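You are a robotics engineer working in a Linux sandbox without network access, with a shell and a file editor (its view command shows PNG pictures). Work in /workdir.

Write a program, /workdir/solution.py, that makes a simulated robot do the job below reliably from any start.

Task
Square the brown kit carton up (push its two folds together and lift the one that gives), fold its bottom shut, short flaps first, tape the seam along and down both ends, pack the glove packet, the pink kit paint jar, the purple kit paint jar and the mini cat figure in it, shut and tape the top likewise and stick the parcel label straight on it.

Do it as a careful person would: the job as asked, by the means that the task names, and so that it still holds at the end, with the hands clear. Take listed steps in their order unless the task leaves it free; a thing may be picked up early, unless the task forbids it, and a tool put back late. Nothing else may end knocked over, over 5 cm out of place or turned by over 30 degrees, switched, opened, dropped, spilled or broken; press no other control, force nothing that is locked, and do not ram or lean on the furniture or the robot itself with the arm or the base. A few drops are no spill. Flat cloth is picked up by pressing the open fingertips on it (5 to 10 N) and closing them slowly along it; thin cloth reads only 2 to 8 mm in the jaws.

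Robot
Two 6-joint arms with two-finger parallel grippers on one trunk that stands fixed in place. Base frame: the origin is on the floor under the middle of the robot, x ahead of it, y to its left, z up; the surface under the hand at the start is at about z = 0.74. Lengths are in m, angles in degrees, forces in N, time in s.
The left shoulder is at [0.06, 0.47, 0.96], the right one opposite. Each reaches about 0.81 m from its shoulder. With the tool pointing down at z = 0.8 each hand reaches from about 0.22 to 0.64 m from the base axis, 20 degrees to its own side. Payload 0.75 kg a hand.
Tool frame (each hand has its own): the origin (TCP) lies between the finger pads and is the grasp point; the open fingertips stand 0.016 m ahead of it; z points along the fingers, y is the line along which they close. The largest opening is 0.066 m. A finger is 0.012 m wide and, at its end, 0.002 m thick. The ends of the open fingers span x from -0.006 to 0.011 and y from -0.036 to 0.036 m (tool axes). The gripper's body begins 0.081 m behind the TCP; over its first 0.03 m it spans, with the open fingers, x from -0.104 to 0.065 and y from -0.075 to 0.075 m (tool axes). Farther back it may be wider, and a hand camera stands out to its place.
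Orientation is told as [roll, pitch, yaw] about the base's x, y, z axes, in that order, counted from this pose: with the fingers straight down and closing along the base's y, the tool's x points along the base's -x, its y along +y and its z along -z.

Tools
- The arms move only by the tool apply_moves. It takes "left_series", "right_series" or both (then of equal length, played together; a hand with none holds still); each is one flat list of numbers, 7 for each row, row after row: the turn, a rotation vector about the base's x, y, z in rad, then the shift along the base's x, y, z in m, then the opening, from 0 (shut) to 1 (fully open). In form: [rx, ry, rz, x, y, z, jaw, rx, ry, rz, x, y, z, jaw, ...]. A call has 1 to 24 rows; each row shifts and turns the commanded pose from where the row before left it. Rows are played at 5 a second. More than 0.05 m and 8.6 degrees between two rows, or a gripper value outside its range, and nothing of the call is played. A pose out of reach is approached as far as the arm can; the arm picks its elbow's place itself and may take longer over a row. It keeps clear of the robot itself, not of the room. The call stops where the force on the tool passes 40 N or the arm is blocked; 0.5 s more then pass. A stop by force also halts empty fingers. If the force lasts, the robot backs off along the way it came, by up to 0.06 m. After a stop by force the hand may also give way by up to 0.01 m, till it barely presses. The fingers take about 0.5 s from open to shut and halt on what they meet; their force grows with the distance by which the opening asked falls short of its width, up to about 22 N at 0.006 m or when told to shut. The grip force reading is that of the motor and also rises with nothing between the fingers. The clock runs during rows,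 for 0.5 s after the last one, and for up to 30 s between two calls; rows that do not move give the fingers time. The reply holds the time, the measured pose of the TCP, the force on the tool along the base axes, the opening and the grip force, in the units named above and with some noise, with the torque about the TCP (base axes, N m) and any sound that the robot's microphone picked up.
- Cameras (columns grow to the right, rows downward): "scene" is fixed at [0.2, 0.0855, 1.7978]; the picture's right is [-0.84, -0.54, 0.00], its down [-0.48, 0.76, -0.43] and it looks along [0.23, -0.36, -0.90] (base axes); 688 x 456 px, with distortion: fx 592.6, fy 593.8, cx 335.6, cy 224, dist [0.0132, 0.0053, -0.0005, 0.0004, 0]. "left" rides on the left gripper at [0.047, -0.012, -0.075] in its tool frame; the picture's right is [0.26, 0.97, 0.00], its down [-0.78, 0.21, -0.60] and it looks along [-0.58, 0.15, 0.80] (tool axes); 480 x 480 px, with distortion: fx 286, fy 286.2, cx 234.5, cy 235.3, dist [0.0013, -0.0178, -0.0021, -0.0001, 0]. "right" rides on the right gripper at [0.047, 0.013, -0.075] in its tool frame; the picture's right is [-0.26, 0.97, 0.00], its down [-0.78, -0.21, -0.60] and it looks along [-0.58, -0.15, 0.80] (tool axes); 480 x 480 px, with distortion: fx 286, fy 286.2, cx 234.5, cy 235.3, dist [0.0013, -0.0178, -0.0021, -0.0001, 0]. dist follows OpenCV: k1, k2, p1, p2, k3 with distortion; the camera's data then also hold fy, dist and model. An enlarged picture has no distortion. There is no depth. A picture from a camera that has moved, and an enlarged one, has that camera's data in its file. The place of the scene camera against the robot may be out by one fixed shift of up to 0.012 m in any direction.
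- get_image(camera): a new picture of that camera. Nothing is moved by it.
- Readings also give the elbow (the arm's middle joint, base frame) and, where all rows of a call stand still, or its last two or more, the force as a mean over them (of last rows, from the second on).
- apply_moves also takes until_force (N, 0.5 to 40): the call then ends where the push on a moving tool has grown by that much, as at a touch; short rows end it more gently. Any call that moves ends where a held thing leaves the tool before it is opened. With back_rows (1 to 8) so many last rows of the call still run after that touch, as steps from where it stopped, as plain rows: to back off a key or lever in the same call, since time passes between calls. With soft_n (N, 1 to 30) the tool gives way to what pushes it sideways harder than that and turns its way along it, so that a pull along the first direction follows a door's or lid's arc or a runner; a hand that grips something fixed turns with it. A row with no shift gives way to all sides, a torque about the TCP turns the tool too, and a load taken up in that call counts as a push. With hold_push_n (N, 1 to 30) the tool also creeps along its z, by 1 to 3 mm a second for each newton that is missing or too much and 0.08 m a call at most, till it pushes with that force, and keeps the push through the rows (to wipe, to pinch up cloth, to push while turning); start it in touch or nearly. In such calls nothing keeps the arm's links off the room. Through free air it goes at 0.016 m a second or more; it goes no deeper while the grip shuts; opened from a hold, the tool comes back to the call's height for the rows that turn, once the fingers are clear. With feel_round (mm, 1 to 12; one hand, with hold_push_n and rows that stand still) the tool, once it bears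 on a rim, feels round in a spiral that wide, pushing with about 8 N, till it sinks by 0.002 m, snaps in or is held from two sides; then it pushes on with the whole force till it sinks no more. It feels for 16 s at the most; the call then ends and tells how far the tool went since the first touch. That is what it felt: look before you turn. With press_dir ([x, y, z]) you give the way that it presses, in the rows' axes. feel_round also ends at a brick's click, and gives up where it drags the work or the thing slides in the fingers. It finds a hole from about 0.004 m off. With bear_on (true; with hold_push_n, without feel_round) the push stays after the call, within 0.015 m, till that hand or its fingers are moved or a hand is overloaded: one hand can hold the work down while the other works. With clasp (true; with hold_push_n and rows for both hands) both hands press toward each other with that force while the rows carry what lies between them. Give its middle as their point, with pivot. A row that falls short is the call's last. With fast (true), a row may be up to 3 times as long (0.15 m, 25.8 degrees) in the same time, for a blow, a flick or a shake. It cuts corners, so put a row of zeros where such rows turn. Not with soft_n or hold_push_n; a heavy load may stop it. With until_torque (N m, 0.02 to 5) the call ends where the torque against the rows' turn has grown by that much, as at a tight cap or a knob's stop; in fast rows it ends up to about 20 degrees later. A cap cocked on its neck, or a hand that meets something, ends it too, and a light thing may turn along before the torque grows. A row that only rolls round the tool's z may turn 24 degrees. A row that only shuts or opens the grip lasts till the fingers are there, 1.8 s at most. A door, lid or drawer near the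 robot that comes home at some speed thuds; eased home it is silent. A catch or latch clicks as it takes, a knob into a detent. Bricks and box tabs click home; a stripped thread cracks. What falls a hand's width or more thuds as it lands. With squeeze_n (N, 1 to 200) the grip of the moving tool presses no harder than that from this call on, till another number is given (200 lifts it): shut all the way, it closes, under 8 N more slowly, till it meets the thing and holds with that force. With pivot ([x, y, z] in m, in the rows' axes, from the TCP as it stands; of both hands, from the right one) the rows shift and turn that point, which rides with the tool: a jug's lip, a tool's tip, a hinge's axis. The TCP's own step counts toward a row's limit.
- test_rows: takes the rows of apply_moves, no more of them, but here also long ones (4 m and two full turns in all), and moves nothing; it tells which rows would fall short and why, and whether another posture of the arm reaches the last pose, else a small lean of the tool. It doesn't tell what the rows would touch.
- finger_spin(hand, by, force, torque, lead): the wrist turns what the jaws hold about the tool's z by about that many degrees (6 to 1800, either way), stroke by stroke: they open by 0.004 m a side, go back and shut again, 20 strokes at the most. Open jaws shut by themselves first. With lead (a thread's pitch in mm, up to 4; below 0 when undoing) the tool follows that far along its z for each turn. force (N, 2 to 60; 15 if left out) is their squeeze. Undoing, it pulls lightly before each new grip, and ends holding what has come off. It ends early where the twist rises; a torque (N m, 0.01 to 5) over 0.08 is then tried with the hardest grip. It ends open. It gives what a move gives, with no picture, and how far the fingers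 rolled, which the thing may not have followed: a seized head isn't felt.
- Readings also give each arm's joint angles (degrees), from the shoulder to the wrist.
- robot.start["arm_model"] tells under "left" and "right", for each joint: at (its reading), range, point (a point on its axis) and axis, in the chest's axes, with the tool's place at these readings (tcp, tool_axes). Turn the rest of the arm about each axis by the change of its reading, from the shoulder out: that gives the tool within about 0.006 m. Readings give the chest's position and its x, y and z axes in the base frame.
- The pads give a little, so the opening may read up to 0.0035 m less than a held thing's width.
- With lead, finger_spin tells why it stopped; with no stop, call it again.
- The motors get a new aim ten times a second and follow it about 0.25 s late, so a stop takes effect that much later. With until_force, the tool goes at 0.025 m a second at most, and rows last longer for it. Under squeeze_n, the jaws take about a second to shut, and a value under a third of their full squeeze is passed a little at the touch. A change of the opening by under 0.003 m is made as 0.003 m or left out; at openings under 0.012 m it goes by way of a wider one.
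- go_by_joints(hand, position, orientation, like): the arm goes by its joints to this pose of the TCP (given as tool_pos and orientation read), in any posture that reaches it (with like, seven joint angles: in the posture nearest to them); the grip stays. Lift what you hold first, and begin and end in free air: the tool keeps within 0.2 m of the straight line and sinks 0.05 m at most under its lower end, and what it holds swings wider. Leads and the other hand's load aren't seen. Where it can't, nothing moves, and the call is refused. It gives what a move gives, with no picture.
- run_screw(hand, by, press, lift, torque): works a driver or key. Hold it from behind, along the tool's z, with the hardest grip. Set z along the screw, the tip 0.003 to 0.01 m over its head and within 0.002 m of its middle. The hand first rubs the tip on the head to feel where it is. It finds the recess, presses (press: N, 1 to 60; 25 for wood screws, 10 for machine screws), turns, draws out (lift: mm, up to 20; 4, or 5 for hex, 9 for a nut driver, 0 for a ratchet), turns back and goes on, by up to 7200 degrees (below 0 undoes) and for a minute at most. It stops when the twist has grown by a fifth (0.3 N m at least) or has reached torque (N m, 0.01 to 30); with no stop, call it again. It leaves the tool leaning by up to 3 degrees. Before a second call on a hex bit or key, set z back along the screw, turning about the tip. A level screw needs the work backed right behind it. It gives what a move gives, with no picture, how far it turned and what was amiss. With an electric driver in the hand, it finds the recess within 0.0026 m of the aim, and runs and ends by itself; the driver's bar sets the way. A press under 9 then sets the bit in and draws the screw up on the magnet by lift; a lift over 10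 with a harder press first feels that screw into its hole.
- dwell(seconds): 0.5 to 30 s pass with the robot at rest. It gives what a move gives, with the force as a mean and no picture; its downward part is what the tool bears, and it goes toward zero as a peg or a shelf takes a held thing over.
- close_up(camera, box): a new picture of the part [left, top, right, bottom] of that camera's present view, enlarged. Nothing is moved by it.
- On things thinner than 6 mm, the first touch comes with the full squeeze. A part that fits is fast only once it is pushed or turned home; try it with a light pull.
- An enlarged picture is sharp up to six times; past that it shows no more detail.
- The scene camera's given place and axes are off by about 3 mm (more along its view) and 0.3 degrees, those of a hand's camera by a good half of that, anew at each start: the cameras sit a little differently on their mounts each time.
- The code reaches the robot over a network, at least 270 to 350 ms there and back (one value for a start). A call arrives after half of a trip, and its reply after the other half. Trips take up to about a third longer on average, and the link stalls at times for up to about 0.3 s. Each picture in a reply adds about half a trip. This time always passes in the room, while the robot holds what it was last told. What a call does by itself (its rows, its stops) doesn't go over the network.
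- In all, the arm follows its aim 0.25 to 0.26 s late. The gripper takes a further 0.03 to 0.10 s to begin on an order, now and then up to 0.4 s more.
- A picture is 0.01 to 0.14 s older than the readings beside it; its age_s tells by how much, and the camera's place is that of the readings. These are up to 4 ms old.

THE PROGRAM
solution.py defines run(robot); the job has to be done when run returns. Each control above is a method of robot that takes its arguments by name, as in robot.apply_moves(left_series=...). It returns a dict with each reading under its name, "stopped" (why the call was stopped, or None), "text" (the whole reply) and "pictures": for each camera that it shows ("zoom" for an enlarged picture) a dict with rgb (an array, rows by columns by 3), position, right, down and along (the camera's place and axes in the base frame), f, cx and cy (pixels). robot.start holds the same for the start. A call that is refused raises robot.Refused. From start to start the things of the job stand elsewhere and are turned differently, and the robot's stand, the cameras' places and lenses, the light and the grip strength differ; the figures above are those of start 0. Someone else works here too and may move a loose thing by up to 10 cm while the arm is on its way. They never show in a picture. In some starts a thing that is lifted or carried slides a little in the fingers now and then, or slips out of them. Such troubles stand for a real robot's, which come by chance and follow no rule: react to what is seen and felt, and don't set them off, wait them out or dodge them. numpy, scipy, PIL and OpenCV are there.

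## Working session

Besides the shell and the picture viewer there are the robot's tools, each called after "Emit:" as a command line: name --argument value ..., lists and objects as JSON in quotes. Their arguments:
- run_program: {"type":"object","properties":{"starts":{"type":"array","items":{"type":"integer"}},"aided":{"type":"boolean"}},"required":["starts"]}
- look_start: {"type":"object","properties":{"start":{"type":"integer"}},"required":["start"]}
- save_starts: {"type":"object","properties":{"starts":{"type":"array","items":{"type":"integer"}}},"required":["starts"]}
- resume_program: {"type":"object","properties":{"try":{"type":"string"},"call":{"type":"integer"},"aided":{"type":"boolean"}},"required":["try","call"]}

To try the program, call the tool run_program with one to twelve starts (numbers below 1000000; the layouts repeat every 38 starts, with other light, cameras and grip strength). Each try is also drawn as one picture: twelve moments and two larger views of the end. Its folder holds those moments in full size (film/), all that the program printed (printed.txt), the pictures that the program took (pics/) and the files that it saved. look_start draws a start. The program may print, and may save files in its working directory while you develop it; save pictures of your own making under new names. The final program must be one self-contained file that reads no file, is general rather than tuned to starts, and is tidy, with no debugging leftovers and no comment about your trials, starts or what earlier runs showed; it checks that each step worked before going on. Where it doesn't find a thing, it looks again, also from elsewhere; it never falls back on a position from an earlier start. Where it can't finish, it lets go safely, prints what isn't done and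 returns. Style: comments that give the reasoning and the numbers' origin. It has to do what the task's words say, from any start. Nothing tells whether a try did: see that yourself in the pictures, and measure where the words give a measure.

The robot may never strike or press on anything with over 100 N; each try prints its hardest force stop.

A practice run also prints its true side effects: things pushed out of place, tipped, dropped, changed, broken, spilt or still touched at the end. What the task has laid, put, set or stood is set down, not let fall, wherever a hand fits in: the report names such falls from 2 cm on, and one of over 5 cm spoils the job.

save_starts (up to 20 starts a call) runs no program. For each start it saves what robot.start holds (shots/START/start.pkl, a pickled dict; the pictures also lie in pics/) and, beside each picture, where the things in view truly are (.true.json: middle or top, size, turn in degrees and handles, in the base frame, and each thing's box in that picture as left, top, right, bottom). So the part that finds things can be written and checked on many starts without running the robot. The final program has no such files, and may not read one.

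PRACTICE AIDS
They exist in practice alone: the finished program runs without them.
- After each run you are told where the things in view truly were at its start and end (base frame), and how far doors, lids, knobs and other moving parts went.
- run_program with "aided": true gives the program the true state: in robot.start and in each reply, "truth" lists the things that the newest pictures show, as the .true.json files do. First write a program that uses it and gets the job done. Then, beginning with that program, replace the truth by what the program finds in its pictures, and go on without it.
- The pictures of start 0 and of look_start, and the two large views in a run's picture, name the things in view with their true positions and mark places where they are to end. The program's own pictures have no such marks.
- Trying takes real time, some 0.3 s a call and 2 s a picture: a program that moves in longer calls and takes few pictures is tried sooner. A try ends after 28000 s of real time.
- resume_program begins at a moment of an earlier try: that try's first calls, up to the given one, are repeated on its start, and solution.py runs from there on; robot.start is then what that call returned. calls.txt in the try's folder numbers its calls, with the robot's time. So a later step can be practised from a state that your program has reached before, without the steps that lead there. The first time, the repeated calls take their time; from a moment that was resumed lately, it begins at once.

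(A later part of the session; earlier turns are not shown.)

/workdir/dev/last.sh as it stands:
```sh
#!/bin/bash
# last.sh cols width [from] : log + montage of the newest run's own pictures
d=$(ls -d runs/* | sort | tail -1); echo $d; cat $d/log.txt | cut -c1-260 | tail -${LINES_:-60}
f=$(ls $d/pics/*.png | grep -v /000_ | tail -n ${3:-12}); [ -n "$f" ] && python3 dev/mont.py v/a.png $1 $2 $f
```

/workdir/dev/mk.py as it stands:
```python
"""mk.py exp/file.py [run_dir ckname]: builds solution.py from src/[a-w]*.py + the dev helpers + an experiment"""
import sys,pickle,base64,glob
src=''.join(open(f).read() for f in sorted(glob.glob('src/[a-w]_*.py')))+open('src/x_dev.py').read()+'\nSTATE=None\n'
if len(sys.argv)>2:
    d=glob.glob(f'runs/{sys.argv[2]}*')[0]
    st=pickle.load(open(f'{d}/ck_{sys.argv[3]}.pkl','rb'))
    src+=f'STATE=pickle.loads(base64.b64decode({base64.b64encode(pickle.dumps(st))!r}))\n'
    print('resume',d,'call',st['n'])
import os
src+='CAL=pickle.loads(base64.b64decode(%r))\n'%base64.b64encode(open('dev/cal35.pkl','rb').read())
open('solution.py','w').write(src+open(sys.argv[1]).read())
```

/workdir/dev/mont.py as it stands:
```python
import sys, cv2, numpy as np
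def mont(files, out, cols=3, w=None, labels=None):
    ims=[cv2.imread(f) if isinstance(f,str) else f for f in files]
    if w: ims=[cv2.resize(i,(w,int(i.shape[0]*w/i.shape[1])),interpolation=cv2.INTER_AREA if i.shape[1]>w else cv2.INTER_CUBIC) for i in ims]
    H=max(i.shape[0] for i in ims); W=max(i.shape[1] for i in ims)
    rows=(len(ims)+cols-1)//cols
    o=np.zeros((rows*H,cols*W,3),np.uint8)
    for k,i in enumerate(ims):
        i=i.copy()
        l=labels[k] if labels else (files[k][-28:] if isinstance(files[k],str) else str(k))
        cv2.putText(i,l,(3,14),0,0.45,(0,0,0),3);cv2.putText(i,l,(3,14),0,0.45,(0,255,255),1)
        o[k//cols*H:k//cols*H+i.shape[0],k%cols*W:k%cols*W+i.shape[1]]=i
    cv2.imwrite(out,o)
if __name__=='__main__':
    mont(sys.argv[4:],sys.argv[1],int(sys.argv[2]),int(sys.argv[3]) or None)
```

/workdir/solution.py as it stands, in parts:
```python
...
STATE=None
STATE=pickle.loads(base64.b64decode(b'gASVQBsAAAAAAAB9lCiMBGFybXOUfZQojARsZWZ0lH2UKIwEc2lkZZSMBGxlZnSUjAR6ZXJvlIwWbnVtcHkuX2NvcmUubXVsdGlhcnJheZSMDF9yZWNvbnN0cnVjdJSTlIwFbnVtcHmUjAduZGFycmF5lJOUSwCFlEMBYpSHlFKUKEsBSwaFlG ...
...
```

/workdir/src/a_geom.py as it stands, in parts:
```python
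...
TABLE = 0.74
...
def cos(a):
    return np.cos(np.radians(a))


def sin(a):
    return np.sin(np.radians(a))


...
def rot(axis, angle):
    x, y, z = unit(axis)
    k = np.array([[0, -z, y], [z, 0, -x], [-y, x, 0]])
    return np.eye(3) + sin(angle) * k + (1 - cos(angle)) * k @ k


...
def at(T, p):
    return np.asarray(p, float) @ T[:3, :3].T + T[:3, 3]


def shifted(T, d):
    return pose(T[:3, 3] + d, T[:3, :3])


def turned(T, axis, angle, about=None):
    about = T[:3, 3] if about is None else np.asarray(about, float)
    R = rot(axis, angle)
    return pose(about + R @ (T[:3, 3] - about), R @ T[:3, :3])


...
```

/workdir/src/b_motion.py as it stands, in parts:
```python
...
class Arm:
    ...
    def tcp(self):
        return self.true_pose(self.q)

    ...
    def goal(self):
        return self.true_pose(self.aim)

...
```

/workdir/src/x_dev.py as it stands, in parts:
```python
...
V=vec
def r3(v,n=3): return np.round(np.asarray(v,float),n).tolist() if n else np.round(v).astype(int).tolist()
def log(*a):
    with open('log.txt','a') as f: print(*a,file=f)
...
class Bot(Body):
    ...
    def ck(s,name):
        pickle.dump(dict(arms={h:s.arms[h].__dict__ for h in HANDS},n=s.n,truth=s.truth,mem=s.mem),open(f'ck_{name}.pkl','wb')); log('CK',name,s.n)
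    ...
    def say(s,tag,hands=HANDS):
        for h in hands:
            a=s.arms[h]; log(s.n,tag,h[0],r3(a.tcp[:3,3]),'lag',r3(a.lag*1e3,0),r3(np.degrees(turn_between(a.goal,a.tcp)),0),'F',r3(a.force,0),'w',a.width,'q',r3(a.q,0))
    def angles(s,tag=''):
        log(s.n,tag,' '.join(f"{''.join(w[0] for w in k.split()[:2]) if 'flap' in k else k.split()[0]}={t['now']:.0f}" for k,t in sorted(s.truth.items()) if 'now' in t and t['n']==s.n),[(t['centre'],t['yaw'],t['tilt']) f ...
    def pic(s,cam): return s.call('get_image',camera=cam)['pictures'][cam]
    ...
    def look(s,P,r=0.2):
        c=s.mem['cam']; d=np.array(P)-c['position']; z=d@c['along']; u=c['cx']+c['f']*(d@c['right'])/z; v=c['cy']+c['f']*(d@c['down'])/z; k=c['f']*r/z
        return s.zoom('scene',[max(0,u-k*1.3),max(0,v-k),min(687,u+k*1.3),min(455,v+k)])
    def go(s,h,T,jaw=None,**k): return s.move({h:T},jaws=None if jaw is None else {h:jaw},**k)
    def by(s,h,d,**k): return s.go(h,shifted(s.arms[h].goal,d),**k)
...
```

View /workdir/v/a.png

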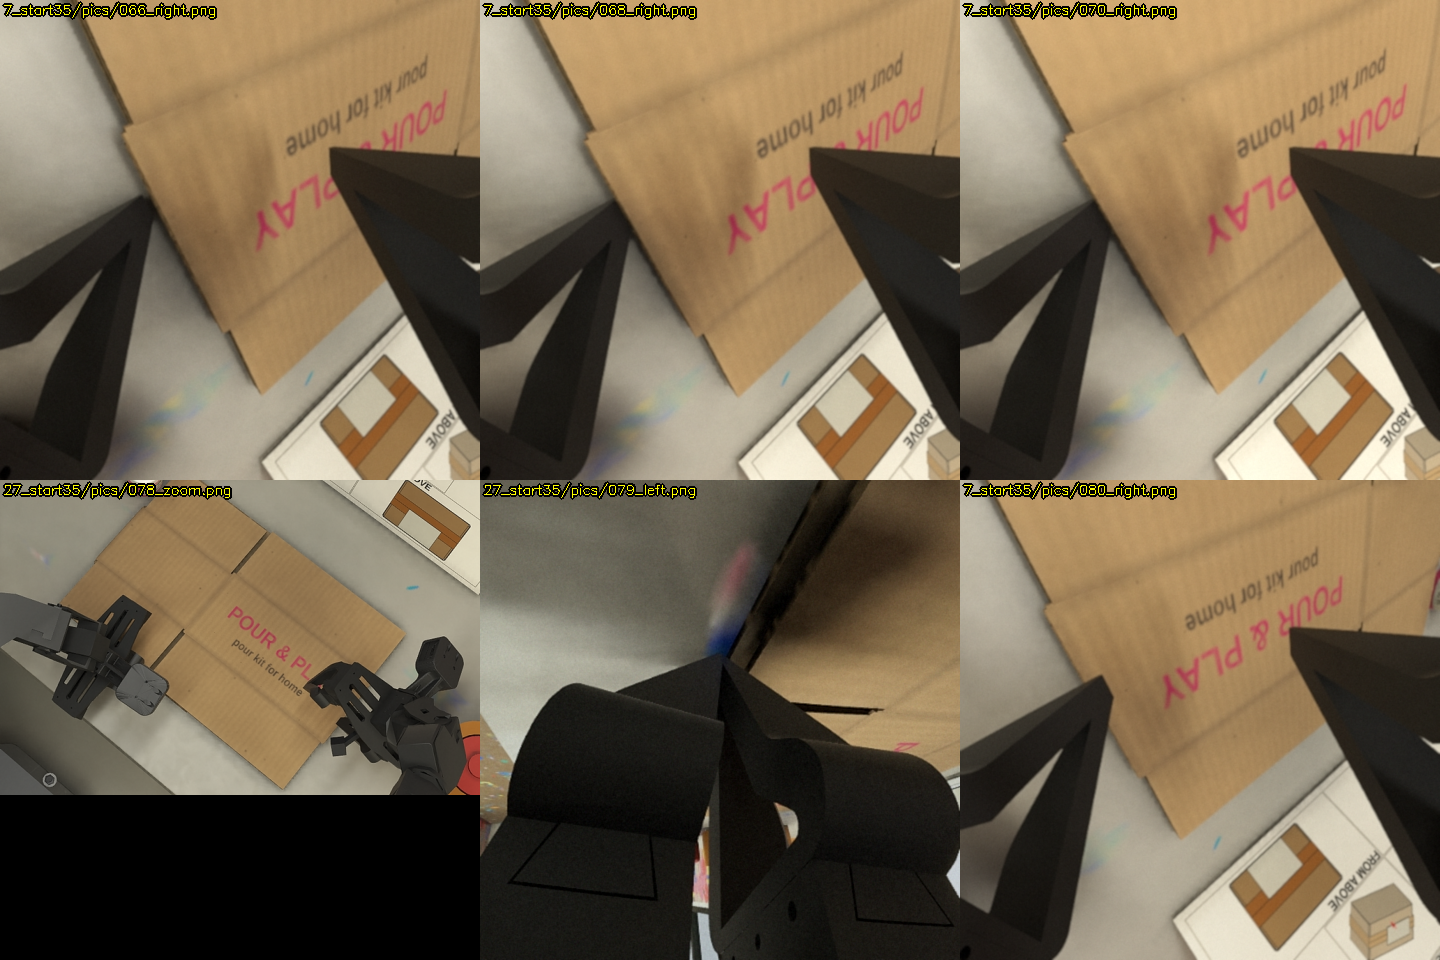

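```bash
cd /workdir; cat > exp/e14.py <<'EOF'
def run(robot):
    b=Bot(robot,STATE)
    yaw=-90; e=rot(Z,yaw)@X; t=np.cross(Z,e); O=V(0.482,-0.111,TABLE)-0.11*e; C=O+0.185*e
    def P(a,z,c=0): return O+a*e+z*Z+c*t
    def W(tag): b.say(tag,['right']); log('    ',r3(b.left.force,0),r3(b.left.lag*1e3,0),r3(b.left.tcp[:3,3],4)); b.angles()
    b.pic('right')
    b.by('right',Z*0.02,speed=0.03); b.by('right',-t*0.085); b.by('right',-Z*0.0105,speed=0.03); W('up')
    b.by('right',-e*0.020,speed=0.03); W('in'); b.pic('right'); b.ck(f'in')
    for a in range(6):
        ok=b.by('right',Z*0.007-e*0.0015,speed=0.03); W(f'a{a}'); b.ck(f'a{a}')
    b.look(C); b.pic('left'); b.pic('right')
EOF
python3 dev/mk.py exp/e14.py 026 down
```

```text
resume runs/026_start35 call 45
```

Emit:
resume_program --try "026_start35" --call 45 --aided true

```text
start 35: the program ran to its end; ended at 100 s after 15 calls; force stops 1, the hardest at 43 N; side effects: kit carton front bottom is still touched; picture: runs/028_start35/film.png
truly, at the start (base frame, m): brown kit carton middle [0.474, -0.105, 0.742], turned -90.0 degrees; glove packet middle [0.44, 0.348, 0.753], turned 91.0 degrees; brown kit carton inside top [0.429, -0.105, 0.818], turned -90.0 degrees; kit paint jar middle [0.566, 0.042, 0.765], turned 7.0 degrees; kit paint jar middle [0.497, 0.235, 0.765], turned 35.0 degrees; mini cat figure middle [0.352, 0.304, 0.778], turned -99.0 degrees; parcel label middle [0.594, 0.195, 0.815], turned -90.0 degrees; brown kit carton left bottom flap middle [0.389, -0.07, 0.748], turned to 0.0 degrees (shut 90.0, open 0.0); brown kit carton front bottom flap middle [0.385, -0.105, 0.742], turned to 0.0 degrees (shut 90.0, open 0.0); label feeder middle [0.62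, 0.195, 0.777], turned -90.0 degrees; brown kit carton back bottom flap middle [0.385, -0.255, 0.751], turned to 0.0 degrees (shut 90.0, open 0.0); brown kit carton left wall middle [0.474, -0.07, 0.748], turned to 2.0 degrees (shut 90.0, open 0.0); brown kit carton back wall middle [0.474, -0.255, 0.751], turned to 178.0 degrees (shut 90.0, open 0.0); brown kit carton left top flap middle [0.559, -0.07, 0.748], turned to 0.0 degrees (shut 90.0, open 0.0)
truly, at the end (base frame, m): brown kit carton middle [0.483, -0.112, 0.742], turned -90.0 degrees; glove packet middle [0.44, 0.348, 0.753], turned 91.0 degrees; brown kit carton inside top [0.438, -0.112, 0.819], turned -90.0 degrees; kit paint jar middle [0.566, 0.042, 0.765], turned 7.0 degrees; kit paint jar middle [0.497, 0.235, 0.765], turned 35.0 degrees; mini cat figure middle [0.352, 0.304, 0.778], turned -99.0 degrees; parcel label middle [0.594, 0.195, 0.815], turned -90.0 degrees; brown kit carton front bottom flap middle [0.394, -0.112, 0.742], turned to -0.0 degrees (shut 90.0, open 0.0); brown kit carton left bottom flap middle [0.397, -0.077, 0.748], turned to 0.3 degrees (shut 90.0, open 0.0); brown kit carton right bottom flap middle [0.399, -0.297, 0.744], turned to -0.0 degrees (shut 90.0, open 0.0); brown kit carton back bottom flap middle [0.394, -0.262, 0.751], turned to 0.0 degrees (shut 90.0, open 0.0); brown kit carton right wall middle [0.484, -0.297, 0.744], turned to 2.0 degrees (shut 90.0, open 0.0); brown kit carton left wall middle [0.482, -0.077, 0.748], turned to 2.0 degrees (shut 90.0, open 0.0); brown kit carton back wall middle [0.483, -0.262, 0.751], turned to 178.0 degrees (shut 90.0, open 0.0); brown kit carton right top flap middle [0.568, -0.296, 0.744], turned to -0.0 degrees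 (shut 90.0, open 0.0); red tape gun middle [0.488, -0.526, 0.769], turned 10.0 degrees
truly, parts that move: brown kit carton left bottom flap turns from 90 (shut) to 0 (open) degrees: 0 at the start, 0 to 0.4 on the way, 0.3 at the end; brown kit carton front bottom flap turns from 90 (shut) to 0 (open) degrees: 0 at the start, 0 to 0 on the way, -0 at the end; brown kit carton back bottom flap turns from 90 (shut) to 0 (open) degrees: 0 at the start, 0 to 0 on the way, 0 at the end; brown kit carton left wall turns from 90 (shut) to 0 (open) degrees: 2 at the start, 2 to 2 on the way, 2 at the end; brown kit carton back wall turns from 90 (shut) to 0 (open) degrees: 178 at the start, 178 to 178 on the way, 178 at the end; brown kit carton left top flap turns from 90 (shut) to 0 (open) degrees: 0 at the start, 0 to 0 on the way, 0 at the end; brown kit carton right wall turns from 90 (shut) to 0 (open) degrees: 2 at the start, 2 to 2 on the way, 2 at the end; brown kit carton right bottom flap turns from 90 (shut) to 0 (open) degrees: -0 at the start, -0 to -0 on the way, -0 at the end
```

```bash
cd /workdir; dev/last.sh 4 400 4
```

```text
runs/028_start35
49 up r [0.379, -0.366, 0.774] lag [-1, -1, 1] [0, 0, 0] F [-8, -1, 8] w 0.0659 q [0, 26, 127, 52, 45, -51]
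     [-2, 5, 11] [4, -8, 16] [0.3538, -0.1256, 0.7626]
49  bb=0 back=178 fb=-0 lb=0 left=2 rb=-0 rt=-0 right=2 [([0.482, -0.111, 0.742], -90.0, 0)]
50 apply_moves !! stopped in row 4 (right hand): the force on the tool passed its limit at 43 N (the readings are from after the stop); the commanded pose is now the measured one []
50 in r [0.382, -0.359, 0.774] lag [0, 0, 0] [0, 0, 0] F [2, 4, 0] w 0.0652 q [1, 26, 127, 54, 44, -49]
     [2, -6, 2] [5, -9, 17] [0.354, -0.1262, 0.7629]
50  bb=0 back=178 fb=-0 lb=0 left=2 rb=-0 rt=-0 right=2 [([0.482, -0.112, 0.742], -90.0, 0)]
CK in 51
52 a0 r [0.385, -0.361, 0.787] lag [4, -3, 5] [0, -1, 0] F [4, 1, -7] w 0.0659 q [1, 24, 127, 52, 44, -47]
     [-1, 2, 1] [5, -9, 17] [0.354, -0.1267, 0.7635]
52  bb=0 back=178 fb=-0 lb=0 left=2 rb=-0 rt=-0 right=2 [([0.483, -0.112, 0.742], -90.0, 0)]
CK a0 52
53 a1 r [0.385, -0.359, 0.793] lag [4, -3, 5] [0, -1, 0] F [5, 0, -6] w 0.0659 q [1, 22, 127, 51, 44, -46]
     [-1, 2, 0] [5, -9, 17] [0.354, -0.1267, 0.7635]
53  bb=0 back=178 fb=-0 lb=0 left=2 rb=-0 rt=-0 right=2 [([0.483, -0.112, 0.742], -90.0, 0)]
CK a1 53
54 a2 r [0.385, -0.358, 0.8] lag [4, -4, 5] [0, -1, 0] F [7, -1, -6] w 0.0659 q [2, 21, 127, 50, 45, -45]
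     [-1, 2, 1] [5, -9, 17] [0.3539, -0.1264, 0.7634]
54  bb=0 back=178 fb=-0 lb=0 left=2 rb=-0 rt=-0 right=2 [([0.483, -0.112, 0.742], -90.0, 0)]
CK a2 54
55 a3 r [0.385, -0.357, 0.807] lag [3, -3, 5] [0, -1, 0] F [4, 0, -6] w 0.0659 q [2, 20, 127, 50, 46, -43]
     [-1, 2, 0] [5, -9, 17] [0.3539, -0.1264, 0.7634]
55  bb=0 back=178 fb=-0 lb=0 left=2 rb=-0 rt=-0 right=2 [([0.483, -0.112, 0.742], -90.0, 0)]
CK a3 55
56 a4 r [0.383, -0.355, 0.813] lag [1, -3, 3] [0, -1, 0] F [0, 0, -6] w 0.0659 q [2, 19, 127, 48, 47, -42]
     [-2, 1, 0] [5, -9, 17] [0.3539, -0.1264, 0.7634]
56  bb=0 back=178 fb=-0 lb=0 left=2 rb=-0 rt=-0 right=2 [([0.483, -0.112, 0.742], -90.0, 0)]
CK a4 56
57 a5 r [0.385, -0.354, 0.821] lag [3, -3, 4] [0, -1, 0] F [-1, -1, -6] w 0.0659 q [2, 18, 126, 48, 48, -40]
     [-1, 2, 0] [5, -9, 17] [0.3539, -0.1264, 0.7634]
57  bb=0 back=178 fb=-0 lb=0 left=2 rb=-0 rt=-0 right=2 [([0.483, -0.112, 0.742], -90.0, 0)]
CK a5 57
```

View /workdir/v/a.png

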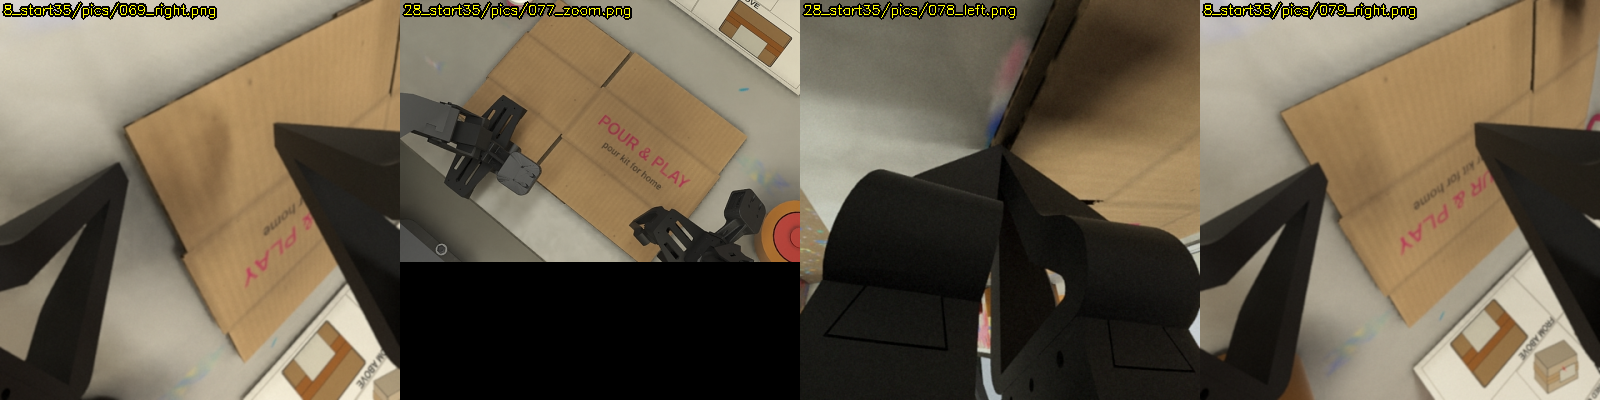

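```bash
cd /workdir; sed -i 's/-Z\*0.0105/-Z*0.008/' exp/e14.py; python3 dev/mk.py exp/e14.py 026 down
```

```text
resume runs/026_start35 call 45
```

Emit:
resume_program --try "026_start35" --call 45 --aided true

```text
start 35: the program ran to its end; ended at 100 s after 15 calls; force stops 0; side effects: kit carton right bottom is still touched; kit carton front bottom is still touched; kit carton left bottom is still touched; picture: runs/029_start35/film.png
truly, at the start (base frame, m): brown kit carton middle [0.474, -0.105, 0.742], turned -90.0 degrees; glove packet middle [0.44, 0.348, 0.753], turned 91.0 degrees; brown kit carton inside top [0.429, -0.105, 0.818], turned -90.0 degrees; kit paint jar middle [0.566, 0.042, 0.765], turned 7.0 degrees; kit paint jar middle [0.497, 0.235, 0.765], turned 35.0 degrees; mini cat figure middle [0.352, 0.304, 0.778], turned -99.0 degrees; parcel label middle [0.594, 0.195, 0.815], turned -90.0 degrees; brown kit carton left bottom flap middle [0.389, -0.07, 0.748], turned to 0.0 degrees (shut 90.0, open 0.0); brown kit carton front bottom flap middle [0.385, -0.105, 0.742], turned to 0.0 degrees (shut 90.0, open 0.0); label feeder middle [0.62, 0.195, 0.777], turned -90.0 degrees; brown kit carton back bottom flap middle [0.385, -0.255, 0.751], turned to 0.0 degrees (shut 90.0, open 0.0); brown kit carton left wall middle [0.474, -0.07, 0.748], turned to 2.0 degrees (shut 90.0, open 0.0); brown kit carton back wall middle [0.474, -0.255, 0.751], turned to 178.0 degrees (shut 90.0, open 0.0); brown kit carton left top flap middle [0.559, -0.07, 0.748], turned to 0.0 degrees (shut 90.0, open 0.0)
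truly, at the end (base frame, m): brown kit carton middle [0.483, -0.109, 0.753], turned -89.0 degrees; glove packet middle [0.44, 0.348, 0.753], turned 91.0 degrees; brown kit carton inside top [0.442, -0.106, 0.832], turned -89.0 degrees; kit paint jar middle [0.566, 0.042, 0.765], turned 7.0 degrees; kit paint jar middle [0.497, 0.235, 0.765], turned 35.0 degrees; mini cat figure middle [0.352, 0.304, 0.778], turned -99.0 degrees; parcel label middle [0.594, 0.195, 0.815], turned -90.0 degrees; brown kit carton front bottom flap middle [0.394, -0.111, 0.751], turned to -9.5 degrees (shut 90.0, open 0.0); brown kit carton left bottom flap middle [0.398, -0.076, 0.758], turned to 9.6 degrees (shut 90.0, open 0.0); brown kit carton right bottom flap middle [0.402, -0.294, 0.776], turned to 7.8 degrees (shut 90.0, open 0.0); brown kit carton back bottom flap middle [0.398, -0.259, 0.783], turned to -7.7 degrees (shut 90.0, open 0.0); brown kit carton right wall middle [0.486, -0.294, 0.767], turned to 3.4 degrees (shut 90.0, open 0.0); brown kit carton left wall middle [0.483, -0.074, 0.76], turned to 3.4 degrees (shut 90.0, open 0.0); brown kit carton back wall middle [0.486, -0.258, 0.774], turned to 176.5 degrees (shut 90.0, open 0.0); brown kit carton right top flap middle [0.571, -0.293, 0.763], turned to -0.0 degrees (shut 90.0, open 0.0); brown kit carton back top flap middle [0.575, -0.257, 0.769], turned to 0.0 degrees (shut 90.0, open 0.0)
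truly, parts that move: brown kit carton left bottom flap turns from 90 (shut) to 0 (open) degrees: 0 at the start, 0 to 9.6 on the way, 9.6 at the end; brown kit carton front bottom flap turns from 90 (shut) to 0 (open) degrees: 0 at the start, -9.5 to 0 on the way, -9.5 at the end; brown kit carton back bottom flap turns from 90 (shut) to 0 (open) degrees: 0 at the start, -7.7 to 0 on the way, -7.7 at the end; brown kit carton left wall turns from 90 (shut) to 0 (open) degrees: 2 at the start, 2 to 3.4 on the way, 3.4 at the end; brown kit carton back wall turns from 90 (shut) to 0 (open) degrees: 178 at the start, 176.5 to 178 on the way, 176.5 at the end; brown kit carton left top flap turns from 90 (shut) to 0 (open) degrees: 0 at the start, 0 to 0 on the way, 0 at the end; brown kit carton right wall turns from 90 (shut) to 0 (open) degrees: 2 at the start, 2 to 3.4 on the way, 3.4 at the end; brown kit carton right bottom flap turns from 90 (shut) to 0 (open) degrees: -0 at the start, -0 to 7.8 on the way, 7.8 at the end
```

```bash
cd /workdir; dev/last.sh 4 400 4
```

```text
runs/029_start35
49 up r [0.379, -0.366, 0.777] lag [-1, -1, 1] [0, 0, 0] F [-4, 0, 4] w 0.0659 q [0, 25, 127, 52, 45, -51]
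     [-3, 6, 12] [4, -8, 16] [0.3538, -0.1256, 0.7626]
49  bb=0 back=178 fb=-0 lb=0 left=2 rb=-0 rt=-0 right=2 [([0.482, -0.111, 0.742], -90.0, 0)]
50 in r [0.38, -0.35, 0.775] lag [0, -4, -1] [0, 0, 0] F [-7, -7, 4] w 0.0659 q [3, 26, 127, 54, 43, -50]
     [-4, 5, 12] [4, -8, 16] [0.3538, -0.1256, 0.7626]
50  bb=0 bt=0 back=178 fb=-0 lb=0 left=2 rb=-0 rt=-0 right=2 [([0.482, -0.111, 0.742], -90.0, 0)]
CK in 51
52 a0 r [0.381, -0.348, 0.781] lag [1, -5, -2] [-1, 0, 0] F [8, -5, -11] w 0.0659 q [3, 25, 127, 53, 43, -48]
     [-3, 4, 12] [5, -9, 17] [0.3542, -0.126, 0.7632]
52  bb=-2 bt=0 back=178 fb=-2 lb=3 left=2 rb=3 rt=-0 right=2 [([0.483, -0.11, 0.743], -89.0, 1)]
CK a0 52
53 a1 r [0.381, -0.348, 0.787] lag [1, -6, -3] [-1, 0, -1] F [7, -7, -12] w 0.0659 q [4, 23, 127, 52, 43, -47]
     [-4, 6, 13] [5, -9, 17] [0.3542, -0.126, 0.7632]
53  bb=-5 bt=0 back=177 fb=-5 lb=5 left=3 rb=5 rt=-0 right=3 [([0.482, -0.11, 0.745], -89.0, 2)]
CK a1 53
54 a2 r [0.382, -0.348, 0.793] lag [2, -7, -4] [-1, 0, -1] F [9, -6, -14] w 0.0659 q [4, 22, 127, 51, 44, -46]
     [-6, 7, 16] [5, -8, 17] [0.3539, -0.1257, 0.7631]
54  bb=-6 bt=0 back=177 fb=-7 lb=7 left=3 rb=6 rt=-0 right=3 [([0.482, -0.11, 0.747], -89.0, 2)]
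CK a2 54
55 a3 r [0.38, -0.348, 0.798] lag [0, -9, -6] [-1, 0, -1] F [4, -8, -14] w 0.0659 q [4, 21, 127, 50, 45, -44]
     [-6, 8, 17] [5, -9, 18] [0.3539, -0.1258, 0.7641]
55  bb=-7 bt=0 back=177 fb=-8 lb=8 left=3 rb=7 rt=-0 right=3 [([0.482, -0.111, 0.749], -90.0, 3)]
CK a3 55
56 a4 r [0.381, -0.347, 0.805] lag [1, -10, -6] [-1, 0, -1] F [2, -10, -15] w 0.0659 q [4, 20, 127, 49, 46, -42]
     [-6, 10, 18] [5, -9, 20] [0.3541, -0.1261, 0.7662]
56  bb=-7 bt=0 back=177 fb=-9 lb=9 left=3 rb=7 rt=-0 right=3 [([0.482, -0.111, 0.75], -90.0, 3)]
CK a4 56
57 a5 r [0.384, -0.346, 0.814] lag [4, -10, -4] [-1, 0, -1] F [6, -10, -14] w 0.0659 q [4, 19, 126, 48, 46, -41]
     [-6, 12, 20] [6, -9, 22] [0.3555, -0.1258, 0.7684]
57  bb=-8 bt=0 back=177 fb=-10 lb=10 left=3 rb=8 rt=-0 right=3 [([0.483, -0.109, 0.753], -89.0, 4)]
CK a5 57
```

View /workdir/v/a.png

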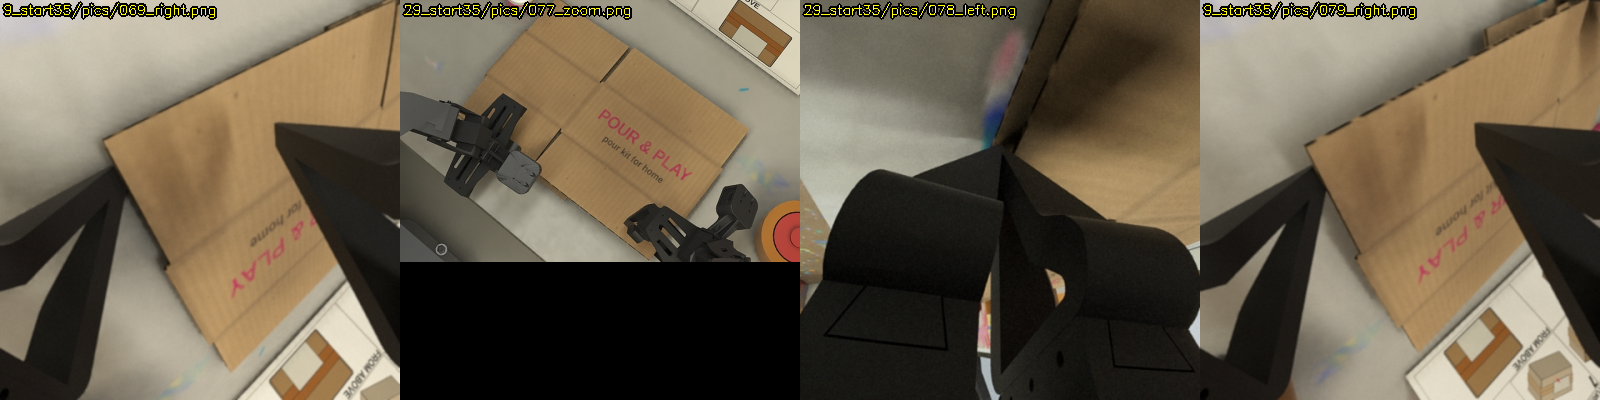

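```bash
cd /workdir; cat > exp/e14.py <<'EOF'
def run(robot):
    b=Bot(robot,STATE)
    yaw=-90; e=rot(Z,yaw)@X; t=np.cross(Z,e); O=V(0.482,-0.111,TABLE)-0.11*e; C=O+0.185*e
    def P(a,z,c=0): return O+a*e+z*Z+c*t
    def W(tag): b.say(tag,['right']); log('    ',r3(b.left.force,0),r3(b.left.lag*1e3,0),r3(b.left.tcp[:3,3],4)); b.angles()
    b.pic('right')
    tip=at(b.left.tcp,V(0.008,0,0.016))
    T=turned(b.left.tcp,e,22,tip); log(r3(T[:3,2]))
    b.go('left',shifted(T,b.left.goal[:3,3]-b.left.tcp[:3,3]+0.003*t),turn=15); W('lean'); b.pic('left')
    for a in range(7):
        ok=b.by('right',Z*0.007-e*0.0015,speed=0.03); W(f'a{a}'); b.ck(f'a{a}')
    b.look(C); b.pic('left'); b.pic('right')
EOF
python3 dev/mk.py exp/e14.py 029 in
```

```text
resume runs/029_start35 call 51
```

Emit:
resume_program --try "029_start35" --call 51 --aided true

```text
start 35: the program ran to its end; ended at 105 s after 13 calls; force stops 0; side effects: kit carton right bottom is still touched; kit carton front bottom is still touched; picture: runs/030_start35/film.png
truly, at the start (base frame, m): brown kit carton middle [0.474, -0.105, 0.742], turned -90.0 degrees; glove packet middle [0.44, 0.348, 0.753], turned 91.0 degrees; brown kit carton inside top [0.429, -0.105, 0.818], turned -90.0 degrees; kit paint jar middle [0.566, 0.042, 0.765], turned 7.0 degrees; kit paint jar middle [0.497, 0.235, 0.765], turned 35.0 degrees; mini cat figure middle [0.352, 0.304, 0.778], turned -99.0 degrees; parcel label middle [0.594, 0.195, 0.815], turned -90.0 degrees; brown kit carton left bottom flap middle [0.389, -0.07, 0.748], turned to 0.0 degrees (shut 90.0, open 0.0); brown kit carton front bottom flap middle [0.385, -0.105, 0.742], turned to 0.0 degrees (shut 90.0, open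 0.0); label feeder middle [0.62, 0.195, 0.777], turned -90.0 degrees; brown kit carton back bottom flap middle [0.385, -0.255, 0.751], turned to 0.0 degrees (shut 90.0, open 0.0); brown kit carton left wall middle [0.474, -0.07, 0.748], turned to 2.0 degrees (shut 90.0, open 0.0); brown kit carton back wall middle [0.474, -0.255, 0.751], turned to 178.0 degrees (shut 90.0, open 0.0); brown kit carton left top flap middle [0.559, -0.07, 0.748], turned to 0.0 degrees (shut 90.0, open 0.0)
truly, at the end (base frame, m): brown kit carton middle [0.484, -0.108, 0.742], turned -89.0 degrees; glove packet middle [0.44, 0.348, 0.753], turned 91.0 degrees; brown kit carton inside top [0.44, -0.108, 0.819], turned -89.0 degrees; kit paint jar middle [0.566, 0.042, 0.765], turned 7.0 degrees; kit paint jar middle [0.497, 0.235, 0.765], turned 35.0 degrees; mini cat figure middle [0.352, 0.304, 0.778], turned -99.0 degrees; parcel label middle [0.594, 0.195, 0.815], turned -90.0 degrees; brown kit carton front bottom flap middle [0.395, -0.109, 0.742], turned to -1.0 degrees (shut 90.0, open 0.0); brown kit carton right bottom flap middle [0.401, -0.289, 0.771], turned to 2.1 degrees (shut 90.0, open 0.0); brown kit carton left bottom flap middle [0.399, -0.068, 0.773], turned to 0.4 degrees (shut 90.0, open 0.0); brown kit carton back bottom flap middle [0.397, -0.249, 0.802], turned to -0.9 degrees (shut 90.0, open 0.0); brown kit carton right wall middle [0.486, -0.288, 0.769], turned to 21.2 degrees (shut 90.0, open 0.0); brown kit carton back wall middle [0.486, -0.247, 0.8], turned to 158.8 degrees (shut 90.0, open 0.0); brown kit carton left wall middle [0.484, -0.067, 0.773], turned to 21.2 degrees (shut 90.0, open 0.0); brown kit carton right top flap middle [0.571, -0.287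, 0.769], turned to -0.0 degrees (shut 90.0, open 0.0); brown kit carton back top flap middle [0.575, -0.246, 0.8], turned to 0.0 degrees (shut 90.0, open 0.0)
truly, parts that move: brown kit carton left bottom flap turns from 90 (shut) to 0 (open) degrees: 0 at the start, 0 to 0.4 on the way, 0.4 at the end; brown kit carton front bottom flap turns from 90 (shut) to 0 (open) degrees: 0 at the start, -1 to 0 on the way, -1 at the end; brown kit carton back bottom flap turns from 90 (shut) to 0 (open) degrees: 0 at the start, -0.9 to 0 on the way, -0.9 at the end; brown kit carton left wall turns from 90 (shut) to 0 (open) degrees: 2 at the start, 2 to 21.2 on the way, 21.2 at the end; brown kit carton back wall turns from 90 (shut) to 0 (open) degrees: 178 at the start, 158.8 to 178 on the way, 158.8 at the end; brown kit carton left top flap turns from 90 (shut) to 0 (open) degrees: 0 at the start, 0 to 0 on the way, 0 at the end; brown kit carton right wall turns from 90 (shut) to 0 (open) degrees: 2 at the start, 2 to 21.2 on the way, 21.2 at the end; brown kit carton right bottom flap turns from 90 (shut) to 0 (open) degrees: -0 at the start, -0 to 2.1 on the way, 2.1 at the end
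```

```bash
cd /workdir; dev/last.sh 4 400 4
```

```text
runs/030_start35
[0.564, -0.36, -0.743]
53 lean r [0.38, -0.347, 0.775] lag [0, -2, -1] [0, 0, 0] F [-4, -5, 2] w 0.0659 q [4, 26, 127, 54, 43, -50]
     [-1, -1, 9] [1, -6, 17] [0.3475, -0.1232, 0.7606]
53  bb=0 bt=0 back=178 fb=-0 lb=0 left=2 rb=0 rt=-0 right=2 [([0.483, -0.109, 0.742], -90.0, 0)]
55 a0 r [0.382, -0.346, 0.782] lag [2, -3, -1] [0, 0, 0] F [5, -3, -8] w 0.0659 q [4, 24, 127, 53, 43, -48]
     [0, -1, 9] [2, -6, 16] [0.3479, -0.1229, 0.7596]
55  bb=-0 bt=0 back=175 fb=-0 lb=0 left=5 rb=0 rt=-0 right=5 []
CK a0 55
56 a1 r [0.381, -0.345, 0.789] lag [1, -3, -1] [0, 0, 0] F [5, -4, -8] w 0.0659 q [4, 23, 127, 52, 44, -47]
     [-2, 4, 10] [2, -6, 16] [0.3477, -0.1232, 0.7597]
56  bb=-0 bt=0 back=172 fb=-0 lb=0 left=8 rb=1 rt=-0 right=8 []
CK a1 56
57 a2 r [0.381, -0.344, 0.796] lag [1, -4, -1] [0, 0, 0] F [5, -4, -8] w 0.0659 q [4, 22, 127, 51, 45, -46]
     [-2, 3, 11] [2, -6, 16] [0.3477, -0.1232, 0.7597]
57  bb=-0 bt=0 back=170 fb=-0 lb=0 left=10 rb=1 rt=-0 right=10 []
CK a2 57
58 a3 r [0.38, -0.343, 0.803] lag [0, -4, -1] [0, 0, 0] F [1, -3, -8] w 0.0659 q [4, 21, 127, 50, 46, -44]
     [-2, 4, 11] [2, -6, 16] [0.3477, -0.1232, 0.7597]
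58  bb=-0 bt=0 back=167 fb=-0 lb=0 left=13 rb=1 rt=-0 right=13 []
CK a3 58
59 a4 r [0.38, -0.341, 0.81] lag [0, -3, -1] [0, 0, 0] F [2, -4, -8] w 0.0659 q [4, 20, 127, 50, 46, -42]
     [0, 1, 9] [2, -6, 16] [0.3477, -0.1232, 0.7597]
59  bb=-1 bt=0 back=165 fb=-0 ft=0 lb=0 left=15 rb=2 rt=-0 right=15 []
CK a4 59
60 a5 r [0.381, -0.339, 0.816] lag [1, -3, -2] [0, 0, 0] F [-1, -4, -8] w 0.0659 q [5, 19, 126, 48, 47, -40]
     [-1, 2, 10] [2, -6, 16] [0.3479, -0.1233, 0.7598]
60  bb=-1 bt=0 back=162 fb=-0 ft=0 lb=0 left=18 rb=2 rt=-0 right=18 []
CK a5 60
61 a6 r [0.381, -0.336, 0.824] lag [1, -2, -1] [-1, 0, 0] F [1, -2, -7] w 0.0659 q [5, 17, 126, 47, 47, -39]
     [-1, 2, 9] [2, -6, 16] [0.3479, -0.1233, 0.7598]
61  bb=-1 bt=0 back=159 fb=-1 ft=0 lb=0 left=21 rb=2 rt=-0 right=21 []
CK a6 61
```

View /workdir/v/a.png

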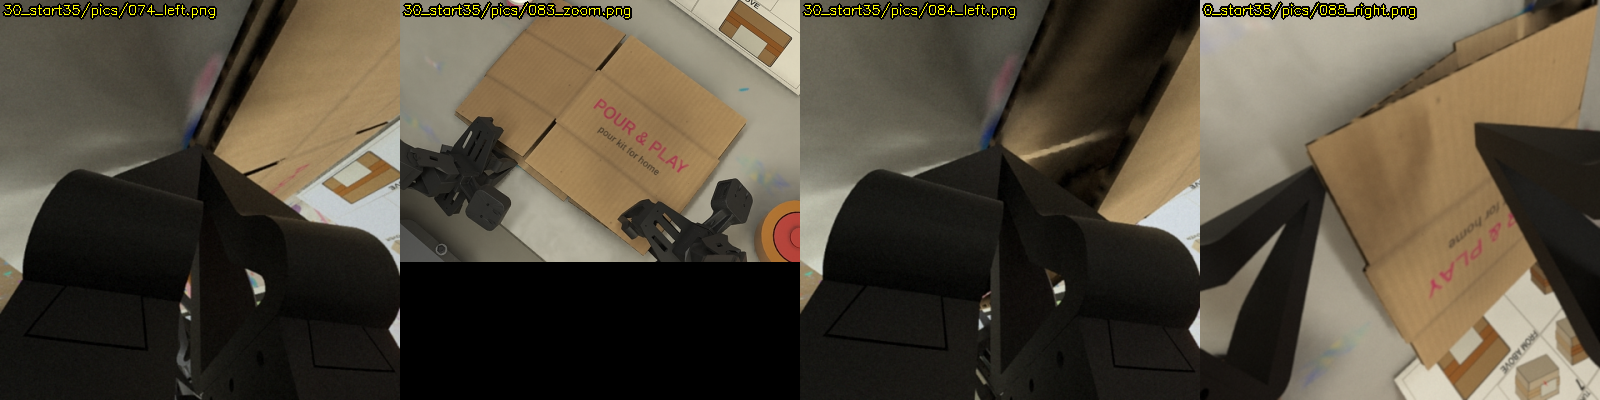

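```bash
cd /workdir
sed -i "s/={t\['now'\]:.0f}/={t['now']:.1f}/" src/x_dev.py; cat > exp/e14.py <<'EOF'
def run(robot):
    b=Bot(robot,STATE)
    yaw=-90; e=rot(Z,yaw)@X; t=np.cross(Z,e); O=V(0.484,-0.108,TABLE)-0.11*e; C=O+0.185*e
    def W(tag): b.angles(tag+str(r3(b.right.lag*1e3,0))+str(r3(b.right.force,0)))
    b.look(C)
    for a in range(7):
        ok=b.by('right',-Z*0.007+e*0.0015,speed=0.03); W(f'd{a}')
    for a in range(7):
        ok=b.by('right',Z*0.007-e*0.0015,speed=0.03); W(f'u{a}')
    G=b.right.goal
    arc=lambda th:0.15*(e*cos(th)+Z*sin(th))
    for th in range(30,71,10):
        b.go('right',shifted(G,arc(th)-arc(21)),speed=0.05); W(f'th{th}'); b.ck(f'th{th}')
    b.look(C); b.pic('left'); b.pic('right')
EOF
python3 dev/mk.py exp/e14.py 030 a6
```

```text
resume runs/030_start35 call 61
```

Emit:
resume_program --try "030_start35" --call 61 --aided true

```text
start 35: the program ran to its end; ended at 131 s after 23 calls; force stops 0; side effects: kit carton back bottom is still touched; kit carton right bottom is still touched; kit carton front bottom is still touched; kit carton left bottom is still touched; picture: runs/031_start35/film.png
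truly, at the start (base frame, m): brown kit carton middle [0.474, -0.105, 0.742], turned -90.0 degrees; glove packet middle [0.44, 0.348, 0.753], turned 91.0 degrees; brown kit carton inside top [0.429, -0.105, 0.818], turned -90.0 degrees; kit paint jar middle [0.566, 0.042, 0.765], turned 7.0 degrees; kit paint jar middle [0.497, 0.235, 0.765], turned 35.0 degrees; mini cat figure middle [0.352, 0.304, 0.778], turned -99.0 degrees; parcel label middle [0.594, 0.195, 0.815], turned -90.0 degrees; brown kit carton left bottom flap middle [0.389, -0.07, 0.748], turned to 0.0 degrees (shut 90.0, open 0.0); brown kit carton front bottom flap middle [0.385, -0.105, 0.742], turned to 0.0 degrees (shut 90.0, open 0.0); label feeder middle [0.62, 0.195, 0.777], turned -90.0 degrees; brown kit carton back bottom flap middle [0.385, -0.255, 0.751], turned to 0.0 degrees (shut 90.0, open 0.0); brown kit carton left wall middle [0.474, -0.07, 0.748], turned to 2.0 degrees (shut 90.0, open 0.0); brown kit carton back wall middle [0.474, -0.255, 0.751], turned to 178.0 degrees (shut 90.0, open 0.0); brown kit carton left top flap middle [0.559, -0.07, 0.748], turned to 0.0 degrees (shut 90.0, open 0.0)
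truly, at the end (base frame, m): brown kit carton middle [0.488, -0.102, 0.747], turned -87.0 degrees; glove packet middle [0.44, 0.348, 0.753], turned 91.0 degrees; kit paint jar middle [0.566, 0.042, 0.765], turned 7.0 degrees; kit paint jar middle [0.497, 0.235, 0.765], turned 35.0 degrees; mini cat figure middle [0.352, 0.304, 0.778], turned -99.0 degrees; parcel label middle [0.594, 0.195, 0.815], turned -90.0 degrees; brown kit carton front bottom flap middle [0.399, -0.106, 0.746], turned to -4.5 degrees (shut 90.0, open 0.0); brown kit carton back bottom flap middle [0.407, -0.184, 0.883], turned to -2.6 degrees (shut 90.0, open 0.0); brown kit carton right bottom flap middle [0.412, -0.252, 0.82], turned to 8.5 degrees (shut 90.0, open 0.0); brown kit carton left bottom flap middle [0.402, -0.04, 0.809], turned to 12.0 degrees (shut 90.0, open 0.0); brown kit carton back wall middle [0.495, -0.18, 0.878], turned to 123.1 degrees (shut 90.0, open 0.0); brown kit carton right wall middle [0.497, -0.252, 0.815], turned to 56.9 degrees (shut 90.0, open 0.0); brown kit carton left wall middle [0.486, -0.029, 0.81], turned to 56.8 degrees (shut 90.0, open 0.0); brown kit carton right top flap middle [0.582, -0.248, 0.812], turned to -0.0 degrees (shut 90.0, open 0.0); brown kit carton back top flap middle [0.584, -0.175, 0.875], turned to 0.0 degrees (shut 90.0, open 0.0); brown kit carton front top flap middle [0.576, -0.097, 0.745], turned to 1.6 degrees (shut 90.0, open 0.0)
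truly, parts that move: brown kit carton left bottom flap turns from 90 (shut) to 0 (open) degrees: 0 at the start, 0 to 12 on the way, 12 at the end; brown kit carton front bottom flap turns from 90 (shut) to 0 (open) degrees: 0 at the start, -4.5 to 0 on the way, -4.5 at the end; brown kit carton back bottom flap turns from 90 (shut) to 0 (open) degrees: 0 at the start, -2.6 to 0 on the way, -2.6 at the end; brown kit carton left wall turns from 90 (shut) to 0 (open) degrees: 2 at the start, 2 to 56.8 on the way, 56.8 at the end; brown kit carton back wall turns from 90 (shut) to 0 (open) degrees: 178 at the start, 123.1 to 178 on the way, 123.1 at the end; brown kit carton left top flap turns from 90 (shut) to 0 (open) degrees: 0 at the start, 0 to 0 on the way, 0 at the end; brown kit carton right bottom flap turns from 90 (shut) to 0 (open) degrees: -0 at the start, -0 to 8.5 on the way, 8.5 at the end; brown kit carton right wall turns from 90 (shut) to 0 (open) degrees: 2 at the start, 2 to 56.9 on the way, 56.9 at the end
```

```bash
cd /workdir; dev/last.sh 4 400 4
```

```text
runs/031_start35
63 d0[4, -2, 2][2, -2, 3] bb=-1.0 bt=0.0 back=161.0 fb=-1.1 lb=0.4 left=19.0 rb=2.1 rt=-0.0 right=19.0 [([0.484, -0.107, 0.742], -89.0, 0)]
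64 d1[3, -2, 1][3, -2, 3] bb=-1.1 bt=0.0 back=163.9 fb=-0.9 lb=0.4 left=16.1 rb=2.0 rt=-0.0 right=16.1 [([0.484, -0.107, 0.742], -89.0, 0)]
65 d2[0, -2, -1][1, -2, 4] bb=-1.1 bt=0.0 back=166.9 fb=-0.5 lb=0.4 left=13.1 rb=1.9 rt=-0.0 right=13.1 [([0.484, -0.107, 0.742], -89.0, 0)]
66 d3[0, -2, -1][1, -2, 3] bb=-1.1 bt=0.0 back=169.5 fb=-0.5 lb=0.4 left=10.5 rb=1.8 rt=-0.0 right=10.5 [([0.484, -0.107, 0.742], -89.0, 0)]
67 d4[0, 0, 0][1, -1, 4] bb=-1.1 bt=0.0 back=171.7 fb=-0.5 lb=0.4 left=8.3 rb=1.7 rt=-0.0 right=8.3 [([0.484, -0.107, 0.742], -89.0, 0)]
68 d5[-1, 0, -1][-2, 0, 3] bb=-1.1 bt=0.0 back=174.4 fb=-0.4 lb=0.4 left=5.6 rb=1.4 rt=-0.0 right=5.6 [([0.484, -0.107, 0.742], -89.0, 0)]
69 d6[-2, 1, -1][-5, 0, 4] bb=-1.1 bt=0.0 back=174.5 fb=-0.4 lb=0.4 left=5.5 rb=1.4 rt=-0.0 right=5.5 [([0.484, -0.107, 0.742], -89.0, 0)]
70 u0[-1, 0, -2][4, 0, -7] bb=-1.1 bt=0.0 back=174.5 fb=-0.4 lb=0.4 left=5.5 rb=1.4 rt=-0.0 right=5.5 [([0.484, -0.107, 0.742], -89.0, 0)]
71 u1[-1, -1, -2][7, -3, -8] bb=-1.1 bt=0.0 back=172.2 fb=-0.4 lb=0.4 left=7.8 rb=1.4 rt=-0.0 right=7.8 [([0.484, -0.107, 0.742], -89.0, 0)]
72 u2[-1, -1, -2][5, -1, -8] bb=-1.1 bt=0.0 back=169.3 fb=-0.4 lb=0.4 left=10.7 rb=1.8 rt=-0.0 right=10.7 [([0.484, -0.107, 0.742], -89.0, 0)]
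73 u3[-2, -2, -1][4, -1, -8] bb=-1.1 bt=0.0 back=166.7 fb=-0.5 lb=0.4 left=13.3 rb=1.9 rt=-0.0 right=13.3 [([0.484, -0.107, 0.742], -89.0, 0)]
74 u4[-3, -2, -2][1, -4, -7] bb=-1.1 bt=0.0 back=164.2 fb=-0.5 lb=0.4 left=15.8 rb=2.0 rt=-0.0 right=15.8 [([0.484, -0.107, 0.742], -89.0, 0)]
75 u5[-2, -1, -2][0, -2, -8] bb=-1.1 bt=0.0 back=162.0 fb=-1.1 lb=0.4 left=18.0 rb=2.1 rt=-0.0 right=18.0 [([0.484, -0.107, 0.742], -89.0, 0)]
76 u6[-1, -1, -1][-1, -2, -8] bb=-1.1 bt=0.0 back=159.3 fb=-1.9 lb=0.4 left=20.7 rb=2.3 rt=-0.0 right=20.7 [([0.485, -0.107, 0.742], -89.0, 1)]
77 th30[0, -1, -1][-1, -1, -8] bb=-1.1 bt=0.0 back=150.9 fb=-2.8 lb=0.4 left=29.1 rb=2.8 rt=-0.0 right=29.1 [([0.485, -0.106, 0.743], -89.0, 1)]
CK th30 77
78 th40[0, -1, -1][1, -1, -9] bb=-1.1 bt=0.0 back=140.8 fb=-2.8 lb=0.4 left=39.2 rb=3.6 rt=-0.0 right=39.2 [([0.485, -0.106, 0.743], -89.0, 1)]
CK th40 78
79 th50[0, -3, -2][0, -2, -8] bb=-1.1 bt=0.0 back=131.8 fb=-2.7 lb=0.7 left=48.2 rb=4.6 rt=-0.0 right=48.2 [([0.485, -0.106, 0.743], -89.0, 1)]
CK th50 79
80 th60[1, -6, -4][2, -7, -8] bb=-2.6 bt=0.0 back=124.7 fb=-2.7 lb=8.3 left=55.3 rb=8.1 rt=-0.0 right=55.3 [([0.485, -0.106, 0.743], -89.0, 1)]
CK th60 80
81 th70[10, -21, -5][4, -21, -5] bb=-2.6 bt=0.0 back=123.4 fb=-4.2 lb=11.4 left=56.6 rb=8.5 rt=-0.0 right=56.6 [([0.487, -0.102, 0.746], -87.0, 2)]
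CK th70 81
```

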